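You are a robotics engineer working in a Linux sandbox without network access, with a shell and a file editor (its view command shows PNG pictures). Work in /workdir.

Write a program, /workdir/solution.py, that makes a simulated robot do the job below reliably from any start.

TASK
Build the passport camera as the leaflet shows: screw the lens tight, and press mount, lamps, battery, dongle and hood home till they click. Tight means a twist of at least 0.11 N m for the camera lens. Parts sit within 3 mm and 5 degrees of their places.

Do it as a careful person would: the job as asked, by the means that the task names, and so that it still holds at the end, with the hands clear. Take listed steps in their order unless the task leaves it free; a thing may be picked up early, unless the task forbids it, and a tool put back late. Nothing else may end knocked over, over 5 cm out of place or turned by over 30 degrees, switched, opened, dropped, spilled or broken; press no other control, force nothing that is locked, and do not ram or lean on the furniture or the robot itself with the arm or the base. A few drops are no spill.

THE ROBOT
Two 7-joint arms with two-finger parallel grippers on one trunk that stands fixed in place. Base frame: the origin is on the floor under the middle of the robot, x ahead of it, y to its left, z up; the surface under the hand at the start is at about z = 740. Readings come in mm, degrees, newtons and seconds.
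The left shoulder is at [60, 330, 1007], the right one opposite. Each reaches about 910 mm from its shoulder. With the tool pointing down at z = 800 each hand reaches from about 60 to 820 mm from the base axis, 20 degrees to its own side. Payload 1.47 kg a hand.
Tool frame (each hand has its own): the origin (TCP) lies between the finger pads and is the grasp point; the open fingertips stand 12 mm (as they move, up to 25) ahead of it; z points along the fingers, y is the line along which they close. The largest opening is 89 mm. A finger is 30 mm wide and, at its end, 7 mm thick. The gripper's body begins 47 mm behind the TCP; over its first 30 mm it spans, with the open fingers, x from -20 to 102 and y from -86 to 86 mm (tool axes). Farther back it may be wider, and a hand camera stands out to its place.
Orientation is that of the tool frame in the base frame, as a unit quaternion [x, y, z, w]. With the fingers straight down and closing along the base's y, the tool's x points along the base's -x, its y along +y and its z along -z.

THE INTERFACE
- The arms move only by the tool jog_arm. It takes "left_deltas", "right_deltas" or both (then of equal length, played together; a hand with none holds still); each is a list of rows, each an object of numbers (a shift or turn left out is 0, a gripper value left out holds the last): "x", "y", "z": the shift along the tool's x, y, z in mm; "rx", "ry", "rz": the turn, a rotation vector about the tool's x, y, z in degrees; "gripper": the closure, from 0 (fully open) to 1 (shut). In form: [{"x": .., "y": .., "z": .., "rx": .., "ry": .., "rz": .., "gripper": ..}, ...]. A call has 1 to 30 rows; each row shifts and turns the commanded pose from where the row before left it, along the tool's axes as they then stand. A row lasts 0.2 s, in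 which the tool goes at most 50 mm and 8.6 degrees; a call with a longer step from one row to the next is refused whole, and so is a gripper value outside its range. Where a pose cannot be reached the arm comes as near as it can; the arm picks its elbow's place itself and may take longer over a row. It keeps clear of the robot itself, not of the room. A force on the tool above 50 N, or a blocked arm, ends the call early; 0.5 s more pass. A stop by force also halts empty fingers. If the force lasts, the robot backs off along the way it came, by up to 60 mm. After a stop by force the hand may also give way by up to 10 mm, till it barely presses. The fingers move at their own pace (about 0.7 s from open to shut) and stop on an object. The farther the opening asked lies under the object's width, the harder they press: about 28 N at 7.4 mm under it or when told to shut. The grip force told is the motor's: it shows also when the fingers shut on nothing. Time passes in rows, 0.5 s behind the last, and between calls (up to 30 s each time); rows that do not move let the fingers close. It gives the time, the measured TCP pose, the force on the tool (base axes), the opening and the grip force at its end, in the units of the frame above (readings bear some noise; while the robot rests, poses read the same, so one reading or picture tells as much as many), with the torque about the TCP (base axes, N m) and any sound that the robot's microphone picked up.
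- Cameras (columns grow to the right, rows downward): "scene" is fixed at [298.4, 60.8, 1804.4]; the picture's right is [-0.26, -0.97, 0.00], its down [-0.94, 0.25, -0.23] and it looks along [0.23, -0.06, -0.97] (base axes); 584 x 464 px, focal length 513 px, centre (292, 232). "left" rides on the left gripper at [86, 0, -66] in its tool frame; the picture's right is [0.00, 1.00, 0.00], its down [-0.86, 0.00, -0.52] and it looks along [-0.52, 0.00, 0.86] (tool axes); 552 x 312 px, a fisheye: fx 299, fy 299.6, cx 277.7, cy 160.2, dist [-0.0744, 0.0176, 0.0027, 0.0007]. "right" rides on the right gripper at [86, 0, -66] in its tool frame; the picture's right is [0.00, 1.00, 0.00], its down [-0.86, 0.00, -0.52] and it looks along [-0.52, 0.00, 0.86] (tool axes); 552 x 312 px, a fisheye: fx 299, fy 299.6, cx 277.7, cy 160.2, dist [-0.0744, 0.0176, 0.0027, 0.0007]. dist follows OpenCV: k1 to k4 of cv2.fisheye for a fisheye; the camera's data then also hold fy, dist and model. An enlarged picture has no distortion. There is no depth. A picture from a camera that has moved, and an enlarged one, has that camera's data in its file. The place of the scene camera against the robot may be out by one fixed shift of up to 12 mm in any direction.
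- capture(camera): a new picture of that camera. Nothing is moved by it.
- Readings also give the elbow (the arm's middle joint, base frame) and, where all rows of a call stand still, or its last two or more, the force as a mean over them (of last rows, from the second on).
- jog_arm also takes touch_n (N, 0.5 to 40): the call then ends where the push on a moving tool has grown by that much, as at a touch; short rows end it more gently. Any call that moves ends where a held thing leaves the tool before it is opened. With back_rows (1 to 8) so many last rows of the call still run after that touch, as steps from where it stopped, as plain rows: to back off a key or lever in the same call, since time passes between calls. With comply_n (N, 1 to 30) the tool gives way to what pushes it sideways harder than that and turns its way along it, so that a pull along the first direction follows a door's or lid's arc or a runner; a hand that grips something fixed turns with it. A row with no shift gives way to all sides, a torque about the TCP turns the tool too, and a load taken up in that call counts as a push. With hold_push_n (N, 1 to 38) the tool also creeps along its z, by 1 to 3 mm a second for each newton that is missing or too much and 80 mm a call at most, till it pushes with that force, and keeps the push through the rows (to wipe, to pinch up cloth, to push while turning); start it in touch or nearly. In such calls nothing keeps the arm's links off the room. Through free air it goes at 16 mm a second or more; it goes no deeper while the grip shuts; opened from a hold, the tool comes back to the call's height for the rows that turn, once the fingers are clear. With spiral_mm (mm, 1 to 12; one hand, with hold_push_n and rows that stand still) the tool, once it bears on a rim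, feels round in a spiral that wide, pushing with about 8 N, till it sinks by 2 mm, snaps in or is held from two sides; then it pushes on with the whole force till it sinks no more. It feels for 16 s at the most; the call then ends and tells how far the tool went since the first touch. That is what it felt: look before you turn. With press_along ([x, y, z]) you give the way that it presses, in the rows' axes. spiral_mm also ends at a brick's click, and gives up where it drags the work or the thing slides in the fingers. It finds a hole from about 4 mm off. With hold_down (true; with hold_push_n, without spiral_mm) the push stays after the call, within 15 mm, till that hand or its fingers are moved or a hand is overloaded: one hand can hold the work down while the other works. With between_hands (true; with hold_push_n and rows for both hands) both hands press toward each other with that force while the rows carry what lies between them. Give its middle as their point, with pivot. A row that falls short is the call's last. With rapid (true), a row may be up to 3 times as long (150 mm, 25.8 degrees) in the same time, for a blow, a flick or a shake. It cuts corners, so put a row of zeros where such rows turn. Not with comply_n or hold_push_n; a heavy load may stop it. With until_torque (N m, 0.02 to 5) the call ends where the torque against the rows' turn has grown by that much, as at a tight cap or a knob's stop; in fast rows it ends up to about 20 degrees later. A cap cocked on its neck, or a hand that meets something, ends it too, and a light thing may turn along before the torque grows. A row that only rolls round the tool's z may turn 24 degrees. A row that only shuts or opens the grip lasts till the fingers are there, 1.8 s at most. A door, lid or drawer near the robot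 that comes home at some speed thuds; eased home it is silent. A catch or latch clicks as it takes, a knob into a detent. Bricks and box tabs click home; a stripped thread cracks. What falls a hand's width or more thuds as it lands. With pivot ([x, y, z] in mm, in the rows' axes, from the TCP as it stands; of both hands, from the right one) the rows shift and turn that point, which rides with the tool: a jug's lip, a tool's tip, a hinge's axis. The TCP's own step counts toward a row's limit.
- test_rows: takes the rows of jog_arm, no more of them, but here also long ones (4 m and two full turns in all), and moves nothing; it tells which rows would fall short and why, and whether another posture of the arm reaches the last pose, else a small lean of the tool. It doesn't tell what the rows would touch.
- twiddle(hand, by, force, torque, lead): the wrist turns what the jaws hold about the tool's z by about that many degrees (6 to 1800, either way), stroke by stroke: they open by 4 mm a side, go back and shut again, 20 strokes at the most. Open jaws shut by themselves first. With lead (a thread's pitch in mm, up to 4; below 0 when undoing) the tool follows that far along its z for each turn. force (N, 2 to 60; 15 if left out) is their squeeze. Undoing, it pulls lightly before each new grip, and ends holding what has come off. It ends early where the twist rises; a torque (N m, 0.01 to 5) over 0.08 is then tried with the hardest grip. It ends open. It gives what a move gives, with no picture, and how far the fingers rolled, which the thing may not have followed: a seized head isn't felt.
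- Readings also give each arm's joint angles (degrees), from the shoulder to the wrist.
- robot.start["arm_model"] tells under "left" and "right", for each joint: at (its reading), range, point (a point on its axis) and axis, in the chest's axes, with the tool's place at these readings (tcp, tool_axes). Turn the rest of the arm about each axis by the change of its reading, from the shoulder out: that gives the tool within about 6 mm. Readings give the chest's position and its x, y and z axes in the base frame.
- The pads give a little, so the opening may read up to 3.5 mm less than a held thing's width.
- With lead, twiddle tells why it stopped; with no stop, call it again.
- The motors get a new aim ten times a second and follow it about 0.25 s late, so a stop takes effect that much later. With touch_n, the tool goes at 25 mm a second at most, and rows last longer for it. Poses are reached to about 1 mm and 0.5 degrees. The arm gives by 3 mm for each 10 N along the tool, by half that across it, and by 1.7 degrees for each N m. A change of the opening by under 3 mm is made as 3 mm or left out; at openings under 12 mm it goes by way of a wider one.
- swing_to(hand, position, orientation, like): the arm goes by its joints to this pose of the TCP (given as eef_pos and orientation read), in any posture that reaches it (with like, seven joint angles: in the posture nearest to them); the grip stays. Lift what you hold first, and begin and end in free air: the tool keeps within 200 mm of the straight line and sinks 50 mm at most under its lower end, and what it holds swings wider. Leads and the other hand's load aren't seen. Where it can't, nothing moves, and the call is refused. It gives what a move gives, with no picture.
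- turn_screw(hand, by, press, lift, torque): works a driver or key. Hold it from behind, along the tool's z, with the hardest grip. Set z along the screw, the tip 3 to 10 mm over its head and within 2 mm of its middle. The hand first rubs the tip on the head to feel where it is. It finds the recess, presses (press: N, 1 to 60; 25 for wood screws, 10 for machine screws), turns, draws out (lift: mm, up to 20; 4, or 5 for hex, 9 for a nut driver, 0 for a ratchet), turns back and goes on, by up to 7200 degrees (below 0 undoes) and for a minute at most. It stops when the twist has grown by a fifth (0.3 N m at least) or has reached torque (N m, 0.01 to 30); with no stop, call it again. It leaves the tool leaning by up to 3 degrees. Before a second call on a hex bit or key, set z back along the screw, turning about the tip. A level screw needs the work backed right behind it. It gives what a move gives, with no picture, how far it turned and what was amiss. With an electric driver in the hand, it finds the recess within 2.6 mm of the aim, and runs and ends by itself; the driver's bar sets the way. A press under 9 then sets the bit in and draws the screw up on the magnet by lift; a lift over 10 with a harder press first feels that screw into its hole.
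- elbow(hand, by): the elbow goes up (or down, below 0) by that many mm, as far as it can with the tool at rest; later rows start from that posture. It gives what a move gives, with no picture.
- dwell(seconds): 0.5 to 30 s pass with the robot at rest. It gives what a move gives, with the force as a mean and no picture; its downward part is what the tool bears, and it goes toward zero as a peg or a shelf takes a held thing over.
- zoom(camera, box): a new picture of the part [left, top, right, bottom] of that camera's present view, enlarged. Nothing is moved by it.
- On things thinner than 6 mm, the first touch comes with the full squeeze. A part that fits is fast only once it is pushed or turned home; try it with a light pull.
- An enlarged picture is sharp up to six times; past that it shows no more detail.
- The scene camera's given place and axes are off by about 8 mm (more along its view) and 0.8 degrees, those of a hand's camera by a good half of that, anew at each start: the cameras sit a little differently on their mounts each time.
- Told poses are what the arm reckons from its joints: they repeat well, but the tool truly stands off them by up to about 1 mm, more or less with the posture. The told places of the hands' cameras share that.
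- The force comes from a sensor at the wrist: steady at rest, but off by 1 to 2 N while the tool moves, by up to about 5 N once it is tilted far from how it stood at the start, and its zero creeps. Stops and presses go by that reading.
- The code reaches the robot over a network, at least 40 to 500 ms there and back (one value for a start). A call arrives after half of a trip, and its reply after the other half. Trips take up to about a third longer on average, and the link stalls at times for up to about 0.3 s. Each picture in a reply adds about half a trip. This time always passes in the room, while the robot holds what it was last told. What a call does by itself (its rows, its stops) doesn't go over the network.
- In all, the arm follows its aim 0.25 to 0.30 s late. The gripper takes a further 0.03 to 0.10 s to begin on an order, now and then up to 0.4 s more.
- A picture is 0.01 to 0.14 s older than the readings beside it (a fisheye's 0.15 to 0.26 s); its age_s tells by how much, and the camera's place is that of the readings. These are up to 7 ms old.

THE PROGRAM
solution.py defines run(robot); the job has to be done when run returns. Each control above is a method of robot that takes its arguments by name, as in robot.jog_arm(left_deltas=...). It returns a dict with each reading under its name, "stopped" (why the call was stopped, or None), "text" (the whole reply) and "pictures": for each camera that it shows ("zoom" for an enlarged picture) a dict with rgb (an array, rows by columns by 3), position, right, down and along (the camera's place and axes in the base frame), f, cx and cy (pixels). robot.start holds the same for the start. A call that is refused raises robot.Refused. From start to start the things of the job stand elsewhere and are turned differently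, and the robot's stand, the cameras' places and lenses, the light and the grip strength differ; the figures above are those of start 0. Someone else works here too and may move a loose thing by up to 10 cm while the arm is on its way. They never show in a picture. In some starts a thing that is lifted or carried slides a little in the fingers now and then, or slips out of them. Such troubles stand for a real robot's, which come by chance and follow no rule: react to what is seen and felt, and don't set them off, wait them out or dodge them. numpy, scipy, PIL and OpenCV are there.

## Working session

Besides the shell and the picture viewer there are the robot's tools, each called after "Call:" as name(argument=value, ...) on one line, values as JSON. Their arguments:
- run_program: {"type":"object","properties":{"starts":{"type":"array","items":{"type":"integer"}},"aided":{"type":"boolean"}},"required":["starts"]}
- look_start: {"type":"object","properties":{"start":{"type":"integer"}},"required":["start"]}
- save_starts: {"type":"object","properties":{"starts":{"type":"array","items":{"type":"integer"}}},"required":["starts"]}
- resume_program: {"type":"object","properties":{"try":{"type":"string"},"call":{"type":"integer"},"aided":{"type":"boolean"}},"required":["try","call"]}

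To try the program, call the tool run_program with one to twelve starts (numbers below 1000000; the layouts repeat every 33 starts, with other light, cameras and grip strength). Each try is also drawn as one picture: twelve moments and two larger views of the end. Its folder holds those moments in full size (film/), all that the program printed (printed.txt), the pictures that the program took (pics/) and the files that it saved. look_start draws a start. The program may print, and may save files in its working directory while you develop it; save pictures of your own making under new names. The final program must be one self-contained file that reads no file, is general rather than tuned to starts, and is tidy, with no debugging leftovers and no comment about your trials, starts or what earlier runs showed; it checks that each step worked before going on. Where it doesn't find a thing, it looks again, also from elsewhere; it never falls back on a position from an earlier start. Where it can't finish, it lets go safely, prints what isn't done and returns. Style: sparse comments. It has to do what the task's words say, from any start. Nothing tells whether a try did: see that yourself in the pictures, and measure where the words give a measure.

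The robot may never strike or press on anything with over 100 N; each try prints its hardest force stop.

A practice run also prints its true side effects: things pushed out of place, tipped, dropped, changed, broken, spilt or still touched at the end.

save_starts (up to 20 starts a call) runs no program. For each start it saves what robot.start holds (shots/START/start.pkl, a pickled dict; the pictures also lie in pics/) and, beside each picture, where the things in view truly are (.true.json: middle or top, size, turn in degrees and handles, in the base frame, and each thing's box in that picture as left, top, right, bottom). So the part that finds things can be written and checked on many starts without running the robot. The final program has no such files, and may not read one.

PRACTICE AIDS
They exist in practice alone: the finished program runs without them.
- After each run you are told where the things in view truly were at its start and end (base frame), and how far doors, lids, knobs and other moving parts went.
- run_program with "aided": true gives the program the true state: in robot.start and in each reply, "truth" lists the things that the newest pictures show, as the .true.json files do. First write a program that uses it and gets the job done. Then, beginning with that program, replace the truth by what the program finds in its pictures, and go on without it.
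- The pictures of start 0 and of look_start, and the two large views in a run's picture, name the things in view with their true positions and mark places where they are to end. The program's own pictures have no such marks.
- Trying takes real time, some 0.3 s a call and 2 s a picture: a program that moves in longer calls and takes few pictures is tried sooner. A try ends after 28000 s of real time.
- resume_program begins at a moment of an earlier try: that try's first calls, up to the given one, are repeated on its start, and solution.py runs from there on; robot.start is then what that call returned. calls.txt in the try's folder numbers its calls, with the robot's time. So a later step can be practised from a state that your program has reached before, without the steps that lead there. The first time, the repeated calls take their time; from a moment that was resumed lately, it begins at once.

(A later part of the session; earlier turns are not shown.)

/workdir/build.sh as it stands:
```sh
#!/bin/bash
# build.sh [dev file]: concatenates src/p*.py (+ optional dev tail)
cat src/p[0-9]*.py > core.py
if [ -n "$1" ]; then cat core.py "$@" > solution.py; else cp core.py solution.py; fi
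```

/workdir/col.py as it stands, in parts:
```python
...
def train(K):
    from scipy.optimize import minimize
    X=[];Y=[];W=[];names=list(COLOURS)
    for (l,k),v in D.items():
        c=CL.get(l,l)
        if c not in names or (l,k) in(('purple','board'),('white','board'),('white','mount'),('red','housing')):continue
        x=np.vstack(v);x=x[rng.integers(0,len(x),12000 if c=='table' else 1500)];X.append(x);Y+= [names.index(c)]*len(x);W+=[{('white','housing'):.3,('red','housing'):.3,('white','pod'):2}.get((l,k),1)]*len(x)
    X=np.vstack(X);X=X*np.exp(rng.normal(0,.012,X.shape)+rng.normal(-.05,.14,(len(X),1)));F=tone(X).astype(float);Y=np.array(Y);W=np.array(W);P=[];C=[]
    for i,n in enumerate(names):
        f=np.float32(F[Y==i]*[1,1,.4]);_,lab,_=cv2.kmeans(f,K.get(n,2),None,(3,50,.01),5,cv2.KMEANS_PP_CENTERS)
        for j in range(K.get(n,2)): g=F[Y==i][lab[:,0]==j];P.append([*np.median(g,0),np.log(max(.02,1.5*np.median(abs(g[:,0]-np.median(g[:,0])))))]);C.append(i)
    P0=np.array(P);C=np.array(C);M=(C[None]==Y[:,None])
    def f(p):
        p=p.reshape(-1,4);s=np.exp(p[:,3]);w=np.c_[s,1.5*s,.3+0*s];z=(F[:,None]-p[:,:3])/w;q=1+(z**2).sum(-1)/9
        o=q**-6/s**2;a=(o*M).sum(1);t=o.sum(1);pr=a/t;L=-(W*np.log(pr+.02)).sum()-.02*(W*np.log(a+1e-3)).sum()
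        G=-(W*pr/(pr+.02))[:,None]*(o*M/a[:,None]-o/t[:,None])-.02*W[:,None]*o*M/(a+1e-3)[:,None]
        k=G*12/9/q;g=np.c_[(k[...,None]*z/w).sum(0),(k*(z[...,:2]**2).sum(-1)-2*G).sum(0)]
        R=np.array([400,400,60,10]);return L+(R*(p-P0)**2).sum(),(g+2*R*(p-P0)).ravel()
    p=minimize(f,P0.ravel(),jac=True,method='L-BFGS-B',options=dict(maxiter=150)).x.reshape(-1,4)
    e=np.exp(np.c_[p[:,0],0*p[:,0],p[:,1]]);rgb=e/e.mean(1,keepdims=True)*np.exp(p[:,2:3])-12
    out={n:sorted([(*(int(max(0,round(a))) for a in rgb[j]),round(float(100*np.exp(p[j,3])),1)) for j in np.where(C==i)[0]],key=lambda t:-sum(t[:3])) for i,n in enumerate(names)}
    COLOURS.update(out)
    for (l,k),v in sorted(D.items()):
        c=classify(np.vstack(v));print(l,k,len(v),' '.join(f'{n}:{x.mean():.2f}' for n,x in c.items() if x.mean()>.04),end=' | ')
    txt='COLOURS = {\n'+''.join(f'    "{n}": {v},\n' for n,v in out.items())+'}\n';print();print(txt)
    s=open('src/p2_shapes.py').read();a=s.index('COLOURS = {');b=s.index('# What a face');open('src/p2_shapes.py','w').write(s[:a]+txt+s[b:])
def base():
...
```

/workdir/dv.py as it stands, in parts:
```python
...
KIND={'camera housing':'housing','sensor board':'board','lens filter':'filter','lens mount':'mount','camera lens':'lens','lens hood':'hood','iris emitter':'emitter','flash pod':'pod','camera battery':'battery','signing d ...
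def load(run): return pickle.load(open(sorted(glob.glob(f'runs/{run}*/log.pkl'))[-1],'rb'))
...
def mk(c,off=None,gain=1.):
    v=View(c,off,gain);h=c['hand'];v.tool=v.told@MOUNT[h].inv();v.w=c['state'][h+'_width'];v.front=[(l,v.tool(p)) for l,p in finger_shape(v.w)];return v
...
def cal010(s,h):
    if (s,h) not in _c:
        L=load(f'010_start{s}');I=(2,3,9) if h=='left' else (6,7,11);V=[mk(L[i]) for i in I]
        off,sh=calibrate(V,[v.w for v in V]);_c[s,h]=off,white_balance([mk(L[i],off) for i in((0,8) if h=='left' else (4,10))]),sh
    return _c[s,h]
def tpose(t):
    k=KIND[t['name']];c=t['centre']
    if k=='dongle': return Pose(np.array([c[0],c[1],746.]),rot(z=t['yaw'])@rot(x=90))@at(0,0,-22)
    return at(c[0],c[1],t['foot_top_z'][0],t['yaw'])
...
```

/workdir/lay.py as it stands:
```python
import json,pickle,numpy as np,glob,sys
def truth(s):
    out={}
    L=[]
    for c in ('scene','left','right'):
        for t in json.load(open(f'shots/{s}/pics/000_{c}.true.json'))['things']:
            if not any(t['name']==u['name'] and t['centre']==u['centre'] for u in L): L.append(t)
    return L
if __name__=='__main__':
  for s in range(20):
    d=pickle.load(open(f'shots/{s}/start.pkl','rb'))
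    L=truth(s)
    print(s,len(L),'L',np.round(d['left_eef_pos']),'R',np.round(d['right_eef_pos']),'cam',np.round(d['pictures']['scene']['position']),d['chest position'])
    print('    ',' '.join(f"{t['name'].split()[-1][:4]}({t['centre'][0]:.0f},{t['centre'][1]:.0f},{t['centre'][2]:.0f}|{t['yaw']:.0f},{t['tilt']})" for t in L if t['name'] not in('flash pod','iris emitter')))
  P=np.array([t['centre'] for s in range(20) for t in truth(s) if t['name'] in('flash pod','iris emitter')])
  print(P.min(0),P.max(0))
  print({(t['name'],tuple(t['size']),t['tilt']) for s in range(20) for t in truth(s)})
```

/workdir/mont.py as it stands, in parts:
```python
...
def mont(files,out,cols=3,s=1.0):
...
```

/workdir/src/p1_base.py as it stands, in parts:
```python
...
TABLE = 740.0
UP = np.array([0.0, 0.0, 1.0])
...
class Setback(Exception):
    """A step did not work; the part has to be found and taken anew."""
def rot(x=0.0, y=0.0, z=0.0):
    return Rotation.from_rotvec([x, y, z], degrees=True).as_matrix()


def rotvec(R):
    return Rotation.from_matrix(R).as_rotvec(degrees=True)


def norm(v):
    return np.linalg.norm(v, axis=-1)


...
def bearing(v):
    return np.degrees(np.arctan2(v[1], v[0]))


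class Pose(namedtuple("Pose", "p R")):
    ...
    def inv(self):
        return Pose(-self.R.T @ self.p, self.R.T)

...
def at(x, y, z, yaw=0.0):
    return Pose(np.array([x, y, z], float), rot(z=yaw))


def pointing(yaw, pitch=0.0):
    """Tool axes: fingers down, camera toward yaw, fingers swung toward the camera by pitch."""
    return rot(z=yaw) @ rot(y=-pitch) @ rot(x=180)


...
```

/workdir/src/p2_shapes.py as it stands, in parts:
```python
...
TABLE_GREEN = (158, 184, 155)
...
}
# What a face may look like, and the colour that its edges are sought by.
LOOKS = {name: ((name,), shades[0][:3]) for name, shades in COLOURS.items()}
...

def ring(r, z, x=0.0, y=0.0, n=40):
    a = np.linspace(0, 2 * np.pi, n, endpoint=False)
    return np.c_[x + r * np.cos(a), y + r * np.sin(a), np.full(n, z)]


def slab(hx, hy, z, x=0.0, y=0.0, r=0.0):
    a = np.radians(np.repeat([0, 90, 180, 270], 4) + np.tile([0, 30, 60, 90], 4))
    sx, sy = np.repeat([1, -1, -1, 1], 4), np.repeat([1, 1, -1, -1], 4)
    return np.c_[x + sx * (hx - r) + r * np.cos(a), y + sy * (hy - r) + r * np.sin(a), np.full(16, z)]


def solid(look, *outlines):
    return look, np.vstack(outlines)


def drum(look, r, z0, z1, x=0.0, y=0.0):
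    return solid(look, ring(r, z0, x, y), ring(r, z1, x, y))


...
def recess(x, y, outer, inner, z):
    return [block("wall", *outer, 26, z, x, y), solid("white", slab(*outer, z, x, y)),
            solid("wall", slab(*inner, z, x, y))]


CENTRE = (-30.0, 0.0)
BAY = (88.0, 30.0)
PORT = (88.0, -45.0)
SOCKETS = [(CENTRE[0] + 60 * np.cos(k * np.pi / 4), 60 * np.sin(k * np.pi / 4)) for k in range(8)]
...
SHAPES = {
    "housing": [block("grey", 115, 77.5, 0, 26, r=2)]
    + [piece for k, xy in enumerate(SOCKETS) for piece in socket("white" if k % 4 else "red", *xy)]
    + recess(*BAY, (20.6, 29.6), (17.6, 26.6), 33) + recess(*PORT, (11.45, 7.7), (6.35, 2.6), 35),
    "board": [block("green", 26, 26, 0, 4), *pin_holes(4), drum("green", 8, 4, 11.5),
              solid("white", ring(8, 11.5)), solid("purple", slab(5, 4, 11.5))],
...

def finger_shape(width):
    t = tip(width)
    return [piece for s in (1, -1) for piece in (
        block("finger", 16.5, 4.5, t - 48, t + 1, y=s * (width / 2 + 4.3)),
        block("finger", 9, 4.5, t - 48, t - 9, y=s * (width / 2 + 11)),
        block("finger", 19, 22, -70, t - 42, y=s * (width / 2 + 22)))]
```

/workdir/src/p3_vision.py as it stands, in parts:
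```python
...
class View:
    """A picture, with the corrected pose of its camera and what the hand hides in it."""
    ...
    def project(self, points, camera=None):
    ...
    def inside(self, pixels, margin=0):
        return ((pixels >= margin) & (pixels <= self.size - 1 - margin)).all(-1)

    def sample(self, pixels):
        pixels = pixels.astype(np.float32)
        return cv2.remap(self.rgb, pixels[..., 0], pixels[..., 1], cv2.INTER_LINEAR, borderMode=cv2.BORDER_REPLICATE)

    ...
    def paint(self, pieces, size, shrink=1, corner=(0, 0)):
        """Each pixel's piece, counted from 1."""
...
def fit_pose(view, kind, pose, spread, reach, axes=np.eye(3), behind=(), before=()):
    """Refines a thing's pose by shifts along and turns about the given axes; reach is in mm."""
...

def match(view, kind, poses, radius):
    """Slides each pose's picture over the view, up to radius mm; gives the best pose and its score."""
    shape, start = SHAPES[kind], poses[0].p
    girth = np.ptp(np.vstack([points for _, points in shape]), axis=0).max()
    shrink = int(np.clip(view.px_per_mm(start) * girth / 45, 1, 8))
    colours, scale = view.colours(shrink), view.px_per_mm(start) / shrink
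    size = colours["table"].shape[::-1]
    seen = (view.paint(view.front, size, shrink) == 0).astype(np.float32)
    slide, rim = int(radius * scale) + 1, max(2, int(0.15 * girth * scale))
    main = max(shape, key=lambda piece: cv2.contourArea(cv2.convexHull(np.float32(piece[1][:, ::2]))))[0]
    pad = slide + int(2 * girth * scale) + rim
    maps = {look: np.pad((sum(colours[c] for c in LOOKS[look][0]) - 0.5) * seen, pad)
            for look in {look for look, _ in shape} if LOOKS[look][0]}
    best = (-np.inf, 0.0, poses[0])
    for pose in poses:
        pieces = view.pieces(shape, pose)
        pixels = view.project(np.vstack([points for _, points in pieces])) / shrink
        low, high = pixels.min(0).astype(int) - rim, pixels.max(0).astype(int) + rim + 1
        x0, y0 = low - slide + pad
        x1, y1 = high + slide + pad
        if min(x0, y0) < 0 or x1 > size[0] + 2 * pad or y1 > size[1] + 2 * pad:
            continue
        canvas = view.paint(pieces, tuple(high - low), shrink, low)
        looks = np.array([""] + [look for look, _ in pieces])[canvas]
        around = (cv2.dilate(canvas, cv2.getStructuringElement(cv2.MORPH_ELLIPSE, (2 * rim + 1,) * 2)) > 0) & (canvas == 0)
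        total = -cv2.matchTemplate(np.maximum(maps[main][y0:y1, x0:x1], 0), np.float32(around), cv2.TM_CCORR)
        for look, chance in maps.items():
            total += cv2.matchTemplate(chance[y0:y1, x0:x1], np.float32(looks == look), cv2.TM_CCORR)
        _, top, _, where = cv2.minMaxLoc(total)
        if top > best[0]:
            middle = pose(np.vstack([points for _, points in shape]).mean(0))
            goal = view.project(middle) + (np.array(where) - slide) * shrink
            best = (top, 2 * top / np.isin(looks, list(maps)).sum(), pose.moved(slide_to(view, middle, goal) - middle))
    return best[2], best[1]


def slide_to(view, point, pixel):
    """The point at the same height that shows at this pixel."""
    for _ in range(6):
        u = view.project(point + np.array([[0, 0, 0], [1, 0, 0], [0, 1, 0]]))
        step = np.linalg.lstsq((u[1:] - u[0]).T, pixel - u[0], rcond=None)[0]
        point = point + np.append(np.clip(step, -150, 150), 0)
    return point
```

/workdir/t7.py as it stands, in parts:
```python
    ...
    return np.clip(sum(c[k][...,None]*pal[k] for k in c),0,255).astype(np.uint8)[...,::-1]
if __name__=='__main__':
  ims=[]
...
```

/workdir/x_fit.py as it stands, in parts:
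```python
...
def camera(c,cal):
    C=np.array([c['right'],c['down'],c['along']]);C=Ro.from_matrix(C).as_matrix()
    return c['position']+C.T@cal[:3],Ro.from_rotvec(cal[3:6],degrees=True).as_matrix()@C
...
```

```bash
cd /workdir && python - <<'E'
s=open('src/p1_base.py').read()
s=s.replace('''    return rot(z=yaw) @ rot(y=-pitch) @ rot(x=180)
''','''    (cy, cp), (sy, sp) = np.cos(np.radians([yaw, pitch])), np.sin(np.radians([yaw, pitch]))
    return np.array([[cy * cp, sy, cy * sp], [sy * cp, -cy, sy * sp], [sp, 0, -cp]])


def yaw_pitch(R):
    return bearing(R[:, 1]) + 90, np.degrees(np.arctan2(R[2, 0], -R[2, 2]))
''')
open('src/p1_base.py','w').write(s)
s=open('src/p2_shapes.py').read()
a=s.index('# What a face');b=s.index('def ring(')
s=s[:a]+'''# The colours that a face may show, and the shade that its edges are sought by.
LOOKS = {
    "table": (("table",), (150, 175, 147)),
    "white": (("white",), (225, 228, 215)),
    "grey": (("grey",), (95, 100, 100)),
    "black": (("black", "navy"), (30, 32, 29)),
    "green": (("green",), (58, 120, 68)),
    "blue": (("blue", "navy"), (62, 94, 145)),
    "glass": (("navy", "blue"), (42, 50, 85)),
    "teal": (("teal", "white"), (78, 168, 148)),
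    "yellow": (("yellow",), (175, 160, 55)),
    "label": (("yellow", "white"), (215, 200, 80)),
    "orange": (("orange", "red"), (185, 95, 42)),
    "red": (("red",), (175, 48, 38)),
    "purple": (("purple",), (105, 68, 140)),
    "steel": (("white", "grey", "black"), None),
    "hole": ((), (20, 35, 35)),
    "wall": ((), (100, 105, 105)),
    "mirror": ((), (100, 115, 100)),
    "finger": ((), (30, 32, 29)),
}


'''+s[b:]
s=s.replace('''recess(*PORT, (11.45, 7.7), (6.35, 2.6), 35),''','''recess(*PORT, (11.45, 7.7), (6.35, 2.6), 35)
    + [drum("mirror", 2.2, 26, 41, CENTRE[0] + s, s) for s in (19, -19)],''')
s=s.replace('''def finger_shape(width):''','''POINTS = {kind: np.vstack([points for _, points in shape]) for kind, shape in SHAPES.items()}

# colour: what it is found by; widths: across its x and y (one if round); middle: height of the grip point;
# lows: heights of the fingertips over its underside; rim: how far above home it meets its seat;
# drop: how far above home it may be let go; press: opening of the fingers that press it till it clicks;
# base: what it is aimed at; lean: largest tilt of the tool at the seat; rests: turns by which it may lie.
Part = namedtuple("Part", "colour widths middle lows rim drop press base lean rests")
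LYING, FLIPPED, SIDEWAYS = (90, 0), (180, 0), (0, 90)
PARTS = {
    "board": Part("green", (52, 52), 2, (-2, 1), 15, 4, None, "housing", 25, [(0, 0)]),
    "mount": Part("blue", (52, 52), 4, (1.8,), 11, 0, 19, "housing", 25, [(0, 0)]),
    "filter": Part("yellow", (24,), 5, (3.5,), 6, 3.5, None, "mount", 25, [(0, 0), LYING]),
    "pod": Part("white", (18.9,), 10, (8, 10), 6, 0, 0, "housing", 40, [(0, 0), LYING, FLIPPED]),
    "emitter": Part("red", (18.9,), 10, (8, 10), 6, 0, 0, "housing", 40, [(0, 0), LYING, FLIPPED]),
    "battery": Part("black", (34, 52), 11, (9.5,), 7, 0, 0, "housing", 32, [(0, 0), LYING, SIDEWAYS, FLIPPED]),
    "dongle": Part("purple", (18.6, 12), 32, (25,), 9, 0, 0, "housing", 58, [LYING, SIDEWAYS]),
    "lens": Part("black", (42,), 22, (16,), 5, 0, None, "mount", 0, [(0, 0), LYING, FLIPPED]),
    "hood": Part("orange", (51.6,), 18, (10,), 8, 0, 40, "lens", 25, [(0, 0), FLIPPED, LYING]),
}
# The leaflet's steps, with each part's place on the housing.
STEPS = [
    [("board", (*CENTRE, 26))],
    [("mount", (*CENTRE, 30))],
    [("filter", (*CENTRE, 38))],
    [("pod" if k % 4 else "emitter", (*xy, 26)) for k, xy in enumerate(SOCKETS)],
    [("battery", (*BAY, 26))],
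    [("dongle", (*PORT, 26))],
    [("lens", (*CENTRE, 39))],
    [("hood", (*CENTRE, 75))],
]


def finger_shape(width):''')
open('src/p2_shapes.py','w').write(s)
s=open('src/p3_vision.py').read()
s=s.replace("girth = np.ptp(np.vstack([points for _, points in shape]), axis=0).max()","girth = np.ptp(POINTS[kind], axis=0).max()")
s=s.replace("    main = max(shape, key=lambda piece: cv2.contourArea(cv2.convexHull(np.float32(piece[1][:, ::2]))))[0]\n",'    main = PARTS[kind].colour if kind in PARTS else "grey"\n')
s=s.replace("pose(np.vstack([points for _, points in shape]).mean(0))","pose(POINTS[kind].mean(0))").replace("view.project(np.vstack([points for _, points in pieces])) / shrink","view.project(pose(POINTS[kind])) / shrink")
s=s.replace("seen = (view.paint(view.front, size, shrink) == 0).astype(np.float32)","seen = np.float32(view.paint([*view.front, *known], size, shrink) == 0)").replace("def match(view, kind, poses, radius):","def match(view, kind, poses, radius, known=()):")
open('src/p3_vision.py','w').write(s)
E
cat > src/p4_world.py <<'E'


# ---------------------------------------------------------------- the table and what is on it

class Thing:
    def __init__(self, kind, pose, score=1.0):
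        self.kind, self.pose, self.score = kind, pose, score

    @property
    def middle(self):
        return self.pose([0, 0, PARTS[self.kind].middle])

    @property
    def bottom(self):
        return self.pose(POINTS[self.kind])[:, 2].min()

    def pieces(self):
        return [(look, self.pose(points)) for look, points in SHAPES[self.kind]]


def is_round(kind):
    return len(PARTS[kind].widths) == 1


def standing(kind, R, point, level):
    """The pose in which the part, turned by R, has its grip point over this point and rests at this level."""
    x, y, _ = point - R[:, 2] * PARTS[kind].middle
    return Pose(np.array([x, y, level - (POINTS[kind] @ R[2]).min()]), R)


def resting(kind, rest, point, level, step):
    R = rot(*rest)
    upright = abs(R[2, 2]) > 0.9
    span = 360 if not upright else step if is_round(kind) else 180
    return [standing(kind, rot(z=yaw) @ R, point, level) for yaw in range(0, span, step)]


def footprints(pieces):
    """Upright rounded boxes round the pieces: x, y, cos, sin, half sizes, radius, top."""
    boxes = []
    for _, points in pieces:
        if np.ptp(points[:, 2]) > 0.5:
            flat = np.float32(points[:, :2])
            (x, y), (a, b), turn = cv2.minAreaRect(flat)
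            r = min(a, b) / 2 if cv2.contourArea(cv2.convexHull(flat)) < 0.82 * a * b else 0
            boxes.append([x, y, np.cos(np.radians(turn)), np.sin(np.radians(turn)),
                          a / 2 - r, b / 2 - r, r, points[:, 2].max()])
    return np.reshape(boxes, (-1, 8))


def gaps(points, boxes):
    """Distance from each point to each box."""
    x, y, c, s, hx, hy, r, top = boxes.T
    dx, dy = points[:, :1] - x, points[:, 1:2] - y
    u, v = np.abs(dx * c + dy * s) - hx, np.abs(dy * c - dx * s) - hy
    flat = np.hypot(np.maximum(u, 0), np.maximum(v, 0)) + np.minimum(np.maximum(u, v), 0) - r
    up = points[:, 2:3] - top
    return np.hypot(np.maximum(flat, 0), np.maximum(up, 0)) + np.minimum(np.maximum(flat, up), 0)


def plan_grid(height):
    x, y = np.meshgrid(1039 - 2.0 * np.arange(400), 619 - 2.0 * np.arange(620), indexing="ij")
    return np.stack([x, y, np.full_like(x, height)], -1)


def shown(view, points, known=()):
    """Where the points lie in the picture, and which of them show there."""
    u = view.project(points)
    column, row = np.moveaxis(np.clip(np.rint(u), 0, view.size - 1).astype(int), -1, 0)
    hidden = cv2.dilate(view.paint([*view.front, *known], tuple(view.size)), np.ones((5, 5)))
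    return u, (row, column), view.inside(u, 2) & (hidden[row, column] == 0)


def plan_view(views, height):
    """The views merged into one from straight above, true at this height."""
    grid = plan_grid(height)
    rgb, best = np.tile(np.float32(TABLE_GREEN), (*grid.shape[:2], 1)), np.full(grid.shape[:2], np.inf)
    for view in views:
        u, _, seen = shown(view, grid)
        distance = norm(grid - view.camera.p)
        take = seen & (distance < best)
        rgb[take], best[take] = view.sample(u)[take], distance[take]
    return View(dict(rgb=rgb, position=[640, 0, height + 1e5], right=[0, -1, 0], down=[-1, 0, 0],
                     along=[0, 0, -1], f=5e4, cx=310, cy=200))


class World:
    def __init__(self):
        self.housing = None
        self.leaflet = []
        self.seated = []
        self.loose = []
        self.clutter = np.zeros((0, 8))

    def assembly(self):
        return [Thing("housing", self.housing)] + [Thing(kind, self.housing @ at(*place)) for kind, place in self.seated]

    def pieces(self, things):
        return [piece for thing in things for piece in thing.pieces()]

    def obstacles(self, without=None):
        things = [t for t in self.assembly() + self.loose if t is not without]
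        return np.vstack([footprints(self.pieces(things) + self.leaflet), self.clutter])

    def level(self, point):
        x, y, _ = self.housing.inv()(point)
        return TABLE + 26 if abs(x) < 115 and abs(y) < 77.5 else TABLE

    def find_housing(self, views):
        poses = [at(600, 0, TABLE, yaw) for yaw in range(0, 360, 4)]
        pose, score = match(plan_view(views, TABLE + 28), "housing", poses, 300)
        if score < 0.25:
            raise Setback("the housing is not in sight")
        fits = [fit_pose(view, "housing", pose, [4, 4, 0, 0, 0, 2], 6, before=view.front) for view in views
                if shown(view, pose(ring(70, 26)))[2].mean() > 0.7]
        self.housing = max(fits + [(pose, 0.3)], key=lambda fit: fit[1])[0]

    def find_leaflet(self, views):
        """Its foot is the long straight border with paper behind it and none before it."""
        plan = plan_view(views, TABLE)
        housing = plan.paint(Thing("housing", self.housing).pieces(), tuple(plan.size))
        housing = cv2.dilate(housing, np.ones((5, 5))) > 0
        paper = np.float32(plan.colours(1)["white"] * ~housing)
        bare = np.float32(np.maximum(plan.colours(1)["table"], housing))
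        grid = np.moveaxis(np.mgrid[-180:200:2, -560:560:4, 0:1][..., 0], 0, -1)
        best = (0.3, None)
        for yaw in np.arange(-30, 30.1, 1.0):
            frame = at(800, 0, TABLE, yaw)
            u = np.float32(plan.project(frame(grid)))
            behind, before = (cv2.blur(cv2.remap(m, u, None, cv2.INTER_LINEAR), (1, 5)) for m in (paper, bare))
            _, score, _, (j, i) = cv2.minMaxLoc(cv2.blur(behind[6:] * before[:-6], (85, 1)))
            if score > best[0]:
                best = (score, (frame, grid[i + 3, 0, 0], j, 1 - before[min(i + 8, len(grid) - 1)]))
        if best[1] is None:
            raise Setback("the leaflet is not in sight")
        frame, foot, j, covered = best[1]
        right, left = (grid[0, j + s * np.cumsum(covered[j::s][:75] - 0.6).argmax(), 1] for s in (-1, 1))
        half = max(left - right, 380) / 2 + 8
        frame = frame @ at(foot, (left + right) / 2, 0)
        self.leaflet = [solid("mirror", frame(slab(95 - z / 4, half, z - 20, 95 + z / 4 - 10)),
                              frame(slab(95 - z / 4, half, z, 95 + z / 4 - 10))) for z in range(20, 300, 20)]

    def sightings(self, view, kind, known):
        """Blobs of the part's colour in one view that its shape fits."""
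        part = PARTS[kind]
        colours = LOOKS[part.colour][0] + {"filter": ("teal",), "battery": ("yellow",)}.get(kind, ())
        known = known + [piece for piece in self.pieces(self.assembly())
                         if piece[0] != "grey" and set(LOOKS[piece[0]][0] or colours) & set(colours)]
        free = view.paint(view.front + known, tuple(view.size)) == 0
        blur = 0.3 * min(part.widths) * view.shot["f"] / (view.camera.p[2] - TABLE)
        blobs = cv2.GaussianBlur(np.float32(sum(view.colours(1)[c] for c in colours) * free), (0, 0), blur)
        peaks = (blobs == cv2.dilate(blobs, np.ones((2 * int(2 * blur) + 1,) * 2))) & (blobs > 0.25)
        for row, column in np.argwhere(peaks):
            pixel = np.array([column, row])
            point = slide_to(view, np.append(view.camera.p[:2], TABLE + 10), pixel)
            level = self.level(point)
            point = slide_to(view, point + UP * (level - TABLE), pixel)
            if 280 < point[0] < 990 and abs(point[1]) < 620 and view.inside(pixel, 2 * blur):
                pose, score = max((match(view, kind, resting(kind, rest, point, level, 30), 14, known)
                                   for rest in part.rests[:2 if self.seated else 1]), key=lambda m: m[1])
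                upright = abs(pose.R[2, 2] - rot(*part.rests[0])[2, 2]) < 0.1
                yield Thing(kind, pose, score - 0.15 * (not upright) - norm((point - view.camera.p)[:2]) / 2000)

    def find_parts(self, views):
        wanted = [kind for step in STEPS for kind, place in step if (kind, place) not in self.seated]
        seen = [thing for kind in set(wanted) for view in views for thing in self.sightings(view, kind, self.leaflet)]
        self.loose = []
        for thing in sorted(seen, key=lambda t: -t.score + 0.5 * (t.kind == "pod")):
            apart = all(norm((thing.middle - t.middle)[:2]) > 0.42 * (max(PARTS[t.kind].widths) + 22) for t in self.loose)
            if apart and thing.score > -0.1 and thing.kind in wanted:
                wanted.remove(thing.kind)
                self.loose.append(thing)

    def find_clutter(self, views):
        grid = plan_grid(TABLE + 5)[30:-20, 10:-10]
        known = self.pieces(self.assembly() + self.loose) + self.leaflet
        bare, covered = np.zeros((2, *grid.shape[:2]))
        for view in views:
            _, pixels, seen = shown(view, grid, known)
            weight = seen / norm(grid - view.camera.p) ** 6
            table = view.colours(1)["table"][pixels]
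            bare, covered = bare + weight * table, covered + weight * (1 - table)
        covered = cv2.morphologyEx(np.uint8(covered > 1.5 * bare), cv2.MORPH_OPEN, np.ones((2, 2)))
        spots = grid[::3, ::3][covered[::3, ::3] > 0]
        spots = spots[gaps(spots * [1, 1, 0], footprints(known)).min(1) > 7]
        boards = [t.middle for t in self.loose if t.kind == "board"]
        self.clutter = np.reshape([[x, y, 1, 0, 0, 0, 4, TABLE + (9.5 if any(norm(b - [x, y, z]) < 150 for b in boards) else 15)]
                                   for x, y, z in spots], (-1, 8))

    def update(self, views):
        self.find_housing(views)
        self.find_leaflet(views)
        self.find_parts(views)
        self.find_clutter(views)
E
./build.sh; cat > t8.py <<'E'
from dv import *
import time,sys
def plot(w,views):
    pv=plan_view(views,745);im=np.clip(pv.rgb[...,::-1],0,255).astype(np.uint8).copy()
    for t in w.assembly()+w.loose:
        cv2.polylines(im,[cv2.convexHull(np.int32(pv.project(t.pose(POINTS[t.kind]))))],1,(255,0,255),1);cv2.putText(im,t.kind[:3],tuple(np.int32(pv.project(t.pose.p))+[6,-6]),0,.35,(0,0,0))
    cv2.polylines(im,[cv2.convexHull(np.int32(pv.project(w.leaflet[0][1])))],1,(255,0,0),1)
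    for c in w.clutter: cv2.circle(im,tuple(np.int32(pv.project(np.r_[c[:2],745]))),1,(0,0,255),-1)
    return im
def report(w,T):
    o=[]
    for t in T:
        k=KIND[t['name']];p=tpose(t)
        if k=='housing': o.append(f"H {(w.housing.p-p.p)[:2].round(1)} {rotvec(w.housing.R@p.R.T)[2]:.1f}");continue
        m=Thing(k,p).middle;c=min([u for u in w.loose if u.kind==k],key=lambda u:norm(u.middle-m),default=None)
        o.append(f"{k[:3]} "+('MISSING' if c is None else f"{norm((c.middle-m)[:2]):.0f}/{c.score:.2f}"))
    return ' '.join(o)
if __name__=='__main__':
  ims=[]
  for s in range(6):
    L=load(f'010_start{s}');V=[mk(L[i],*cal010(s,L[i]['hand'])[:2]) for i in (0,4,8,10)]
    w=World();t0=time.time();w.update(V);print(s,round(time.time()-t0,1),report(w,truth(s)),len(w.clutter),np.ptp(w.leaflet[0][1][:,1]).round());ims.append(plot(w,V))
  mont(ims,'v/a.png',3,.85)
E
python t8.py
```

```text
0 2.3 H [0.5 0.9] -0.4 boa 1/0.71 fil 0/0.24 mou 1/0.51 len 1/0.22 hoo 1/0.74 emi 2/0.58 pod 3/0.67 pod 2/0.73 pod 2/0.79 emi 3/0.72 pod 1/0.71 pod 2/0.84 pod 2/0.81 bat 2/0.42 don 1/0.59 150 447.0
1 2.4 H [ 0.3 -0.2] -0.5 boa 5/0.40 fil 2/0.41 mou 2/0.43 len 1/0.33 hoo 1/0.82 emi 1/0.62 pod 2/0.80 pod 3/0.61 pod 2/0.56 emi 3/0.57 pod 2/0.64 pod 2/0.60 pod 2/0.62 bat 2/0.41 don 1/0.66 170 435.0
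2 2.4 H [-0.2  1.6] 0.1 boa 7/0.47 fil 1/0.05 mou 0/0.37 len 1/0.50 hoo 1/0.78 emi 1/0.64 pod 1/0.57 pod 1/0.89 pod 2/0.61 emi 2/0.72 pod 1/0.85 pod 2/0.77 pod 1/0.69 bat 7/0.23 don 4/0.51 1873 436.0
3 2.5 H [1.6 3.3] -0.0 boa 7/0.56 fil 3/0.55 mou 3/0.42 len 4/0.59 hoo 4/0.71 emi 1/0.65 pod 0/0.66 pod 2/0.78 pod 70/0.66 emi 1/0.68 pod 3/0.76 pod 1/0.52 pod 3/0.57 bat 3/0.48 don 1/0.78 3006 451.0
4 2.3 H [0.1 0.4] -0.0 boa 2/0.42 fil 1/0.26 mou 2/0.50 len 1/0.51 hoo 1/0.73 emi 2/0.63 pod 67/0.55 pod 2/0.79 pod 3/0.67 emi 1/0.65 pod 2/0.69 pod 2/0.55 pod 2/0.63 bat 1/0.48 don 1/0.61 2030 439.0
5 2.2 H [ 1.6 -0.5] -0.4 boa 3/0.54 fil 1/0.22 mou 2/0.63 len 1/0.54 hoo 1/0.70 emi 2/0.58 pod 1/0.48 pod 1/0.47 pod 1/0.76 emi 1/0.61 pod 1/0.67 pod 0/0.85 pod 0/0.61 bat 1/0.49 don 1/0.56 886 432.0
```

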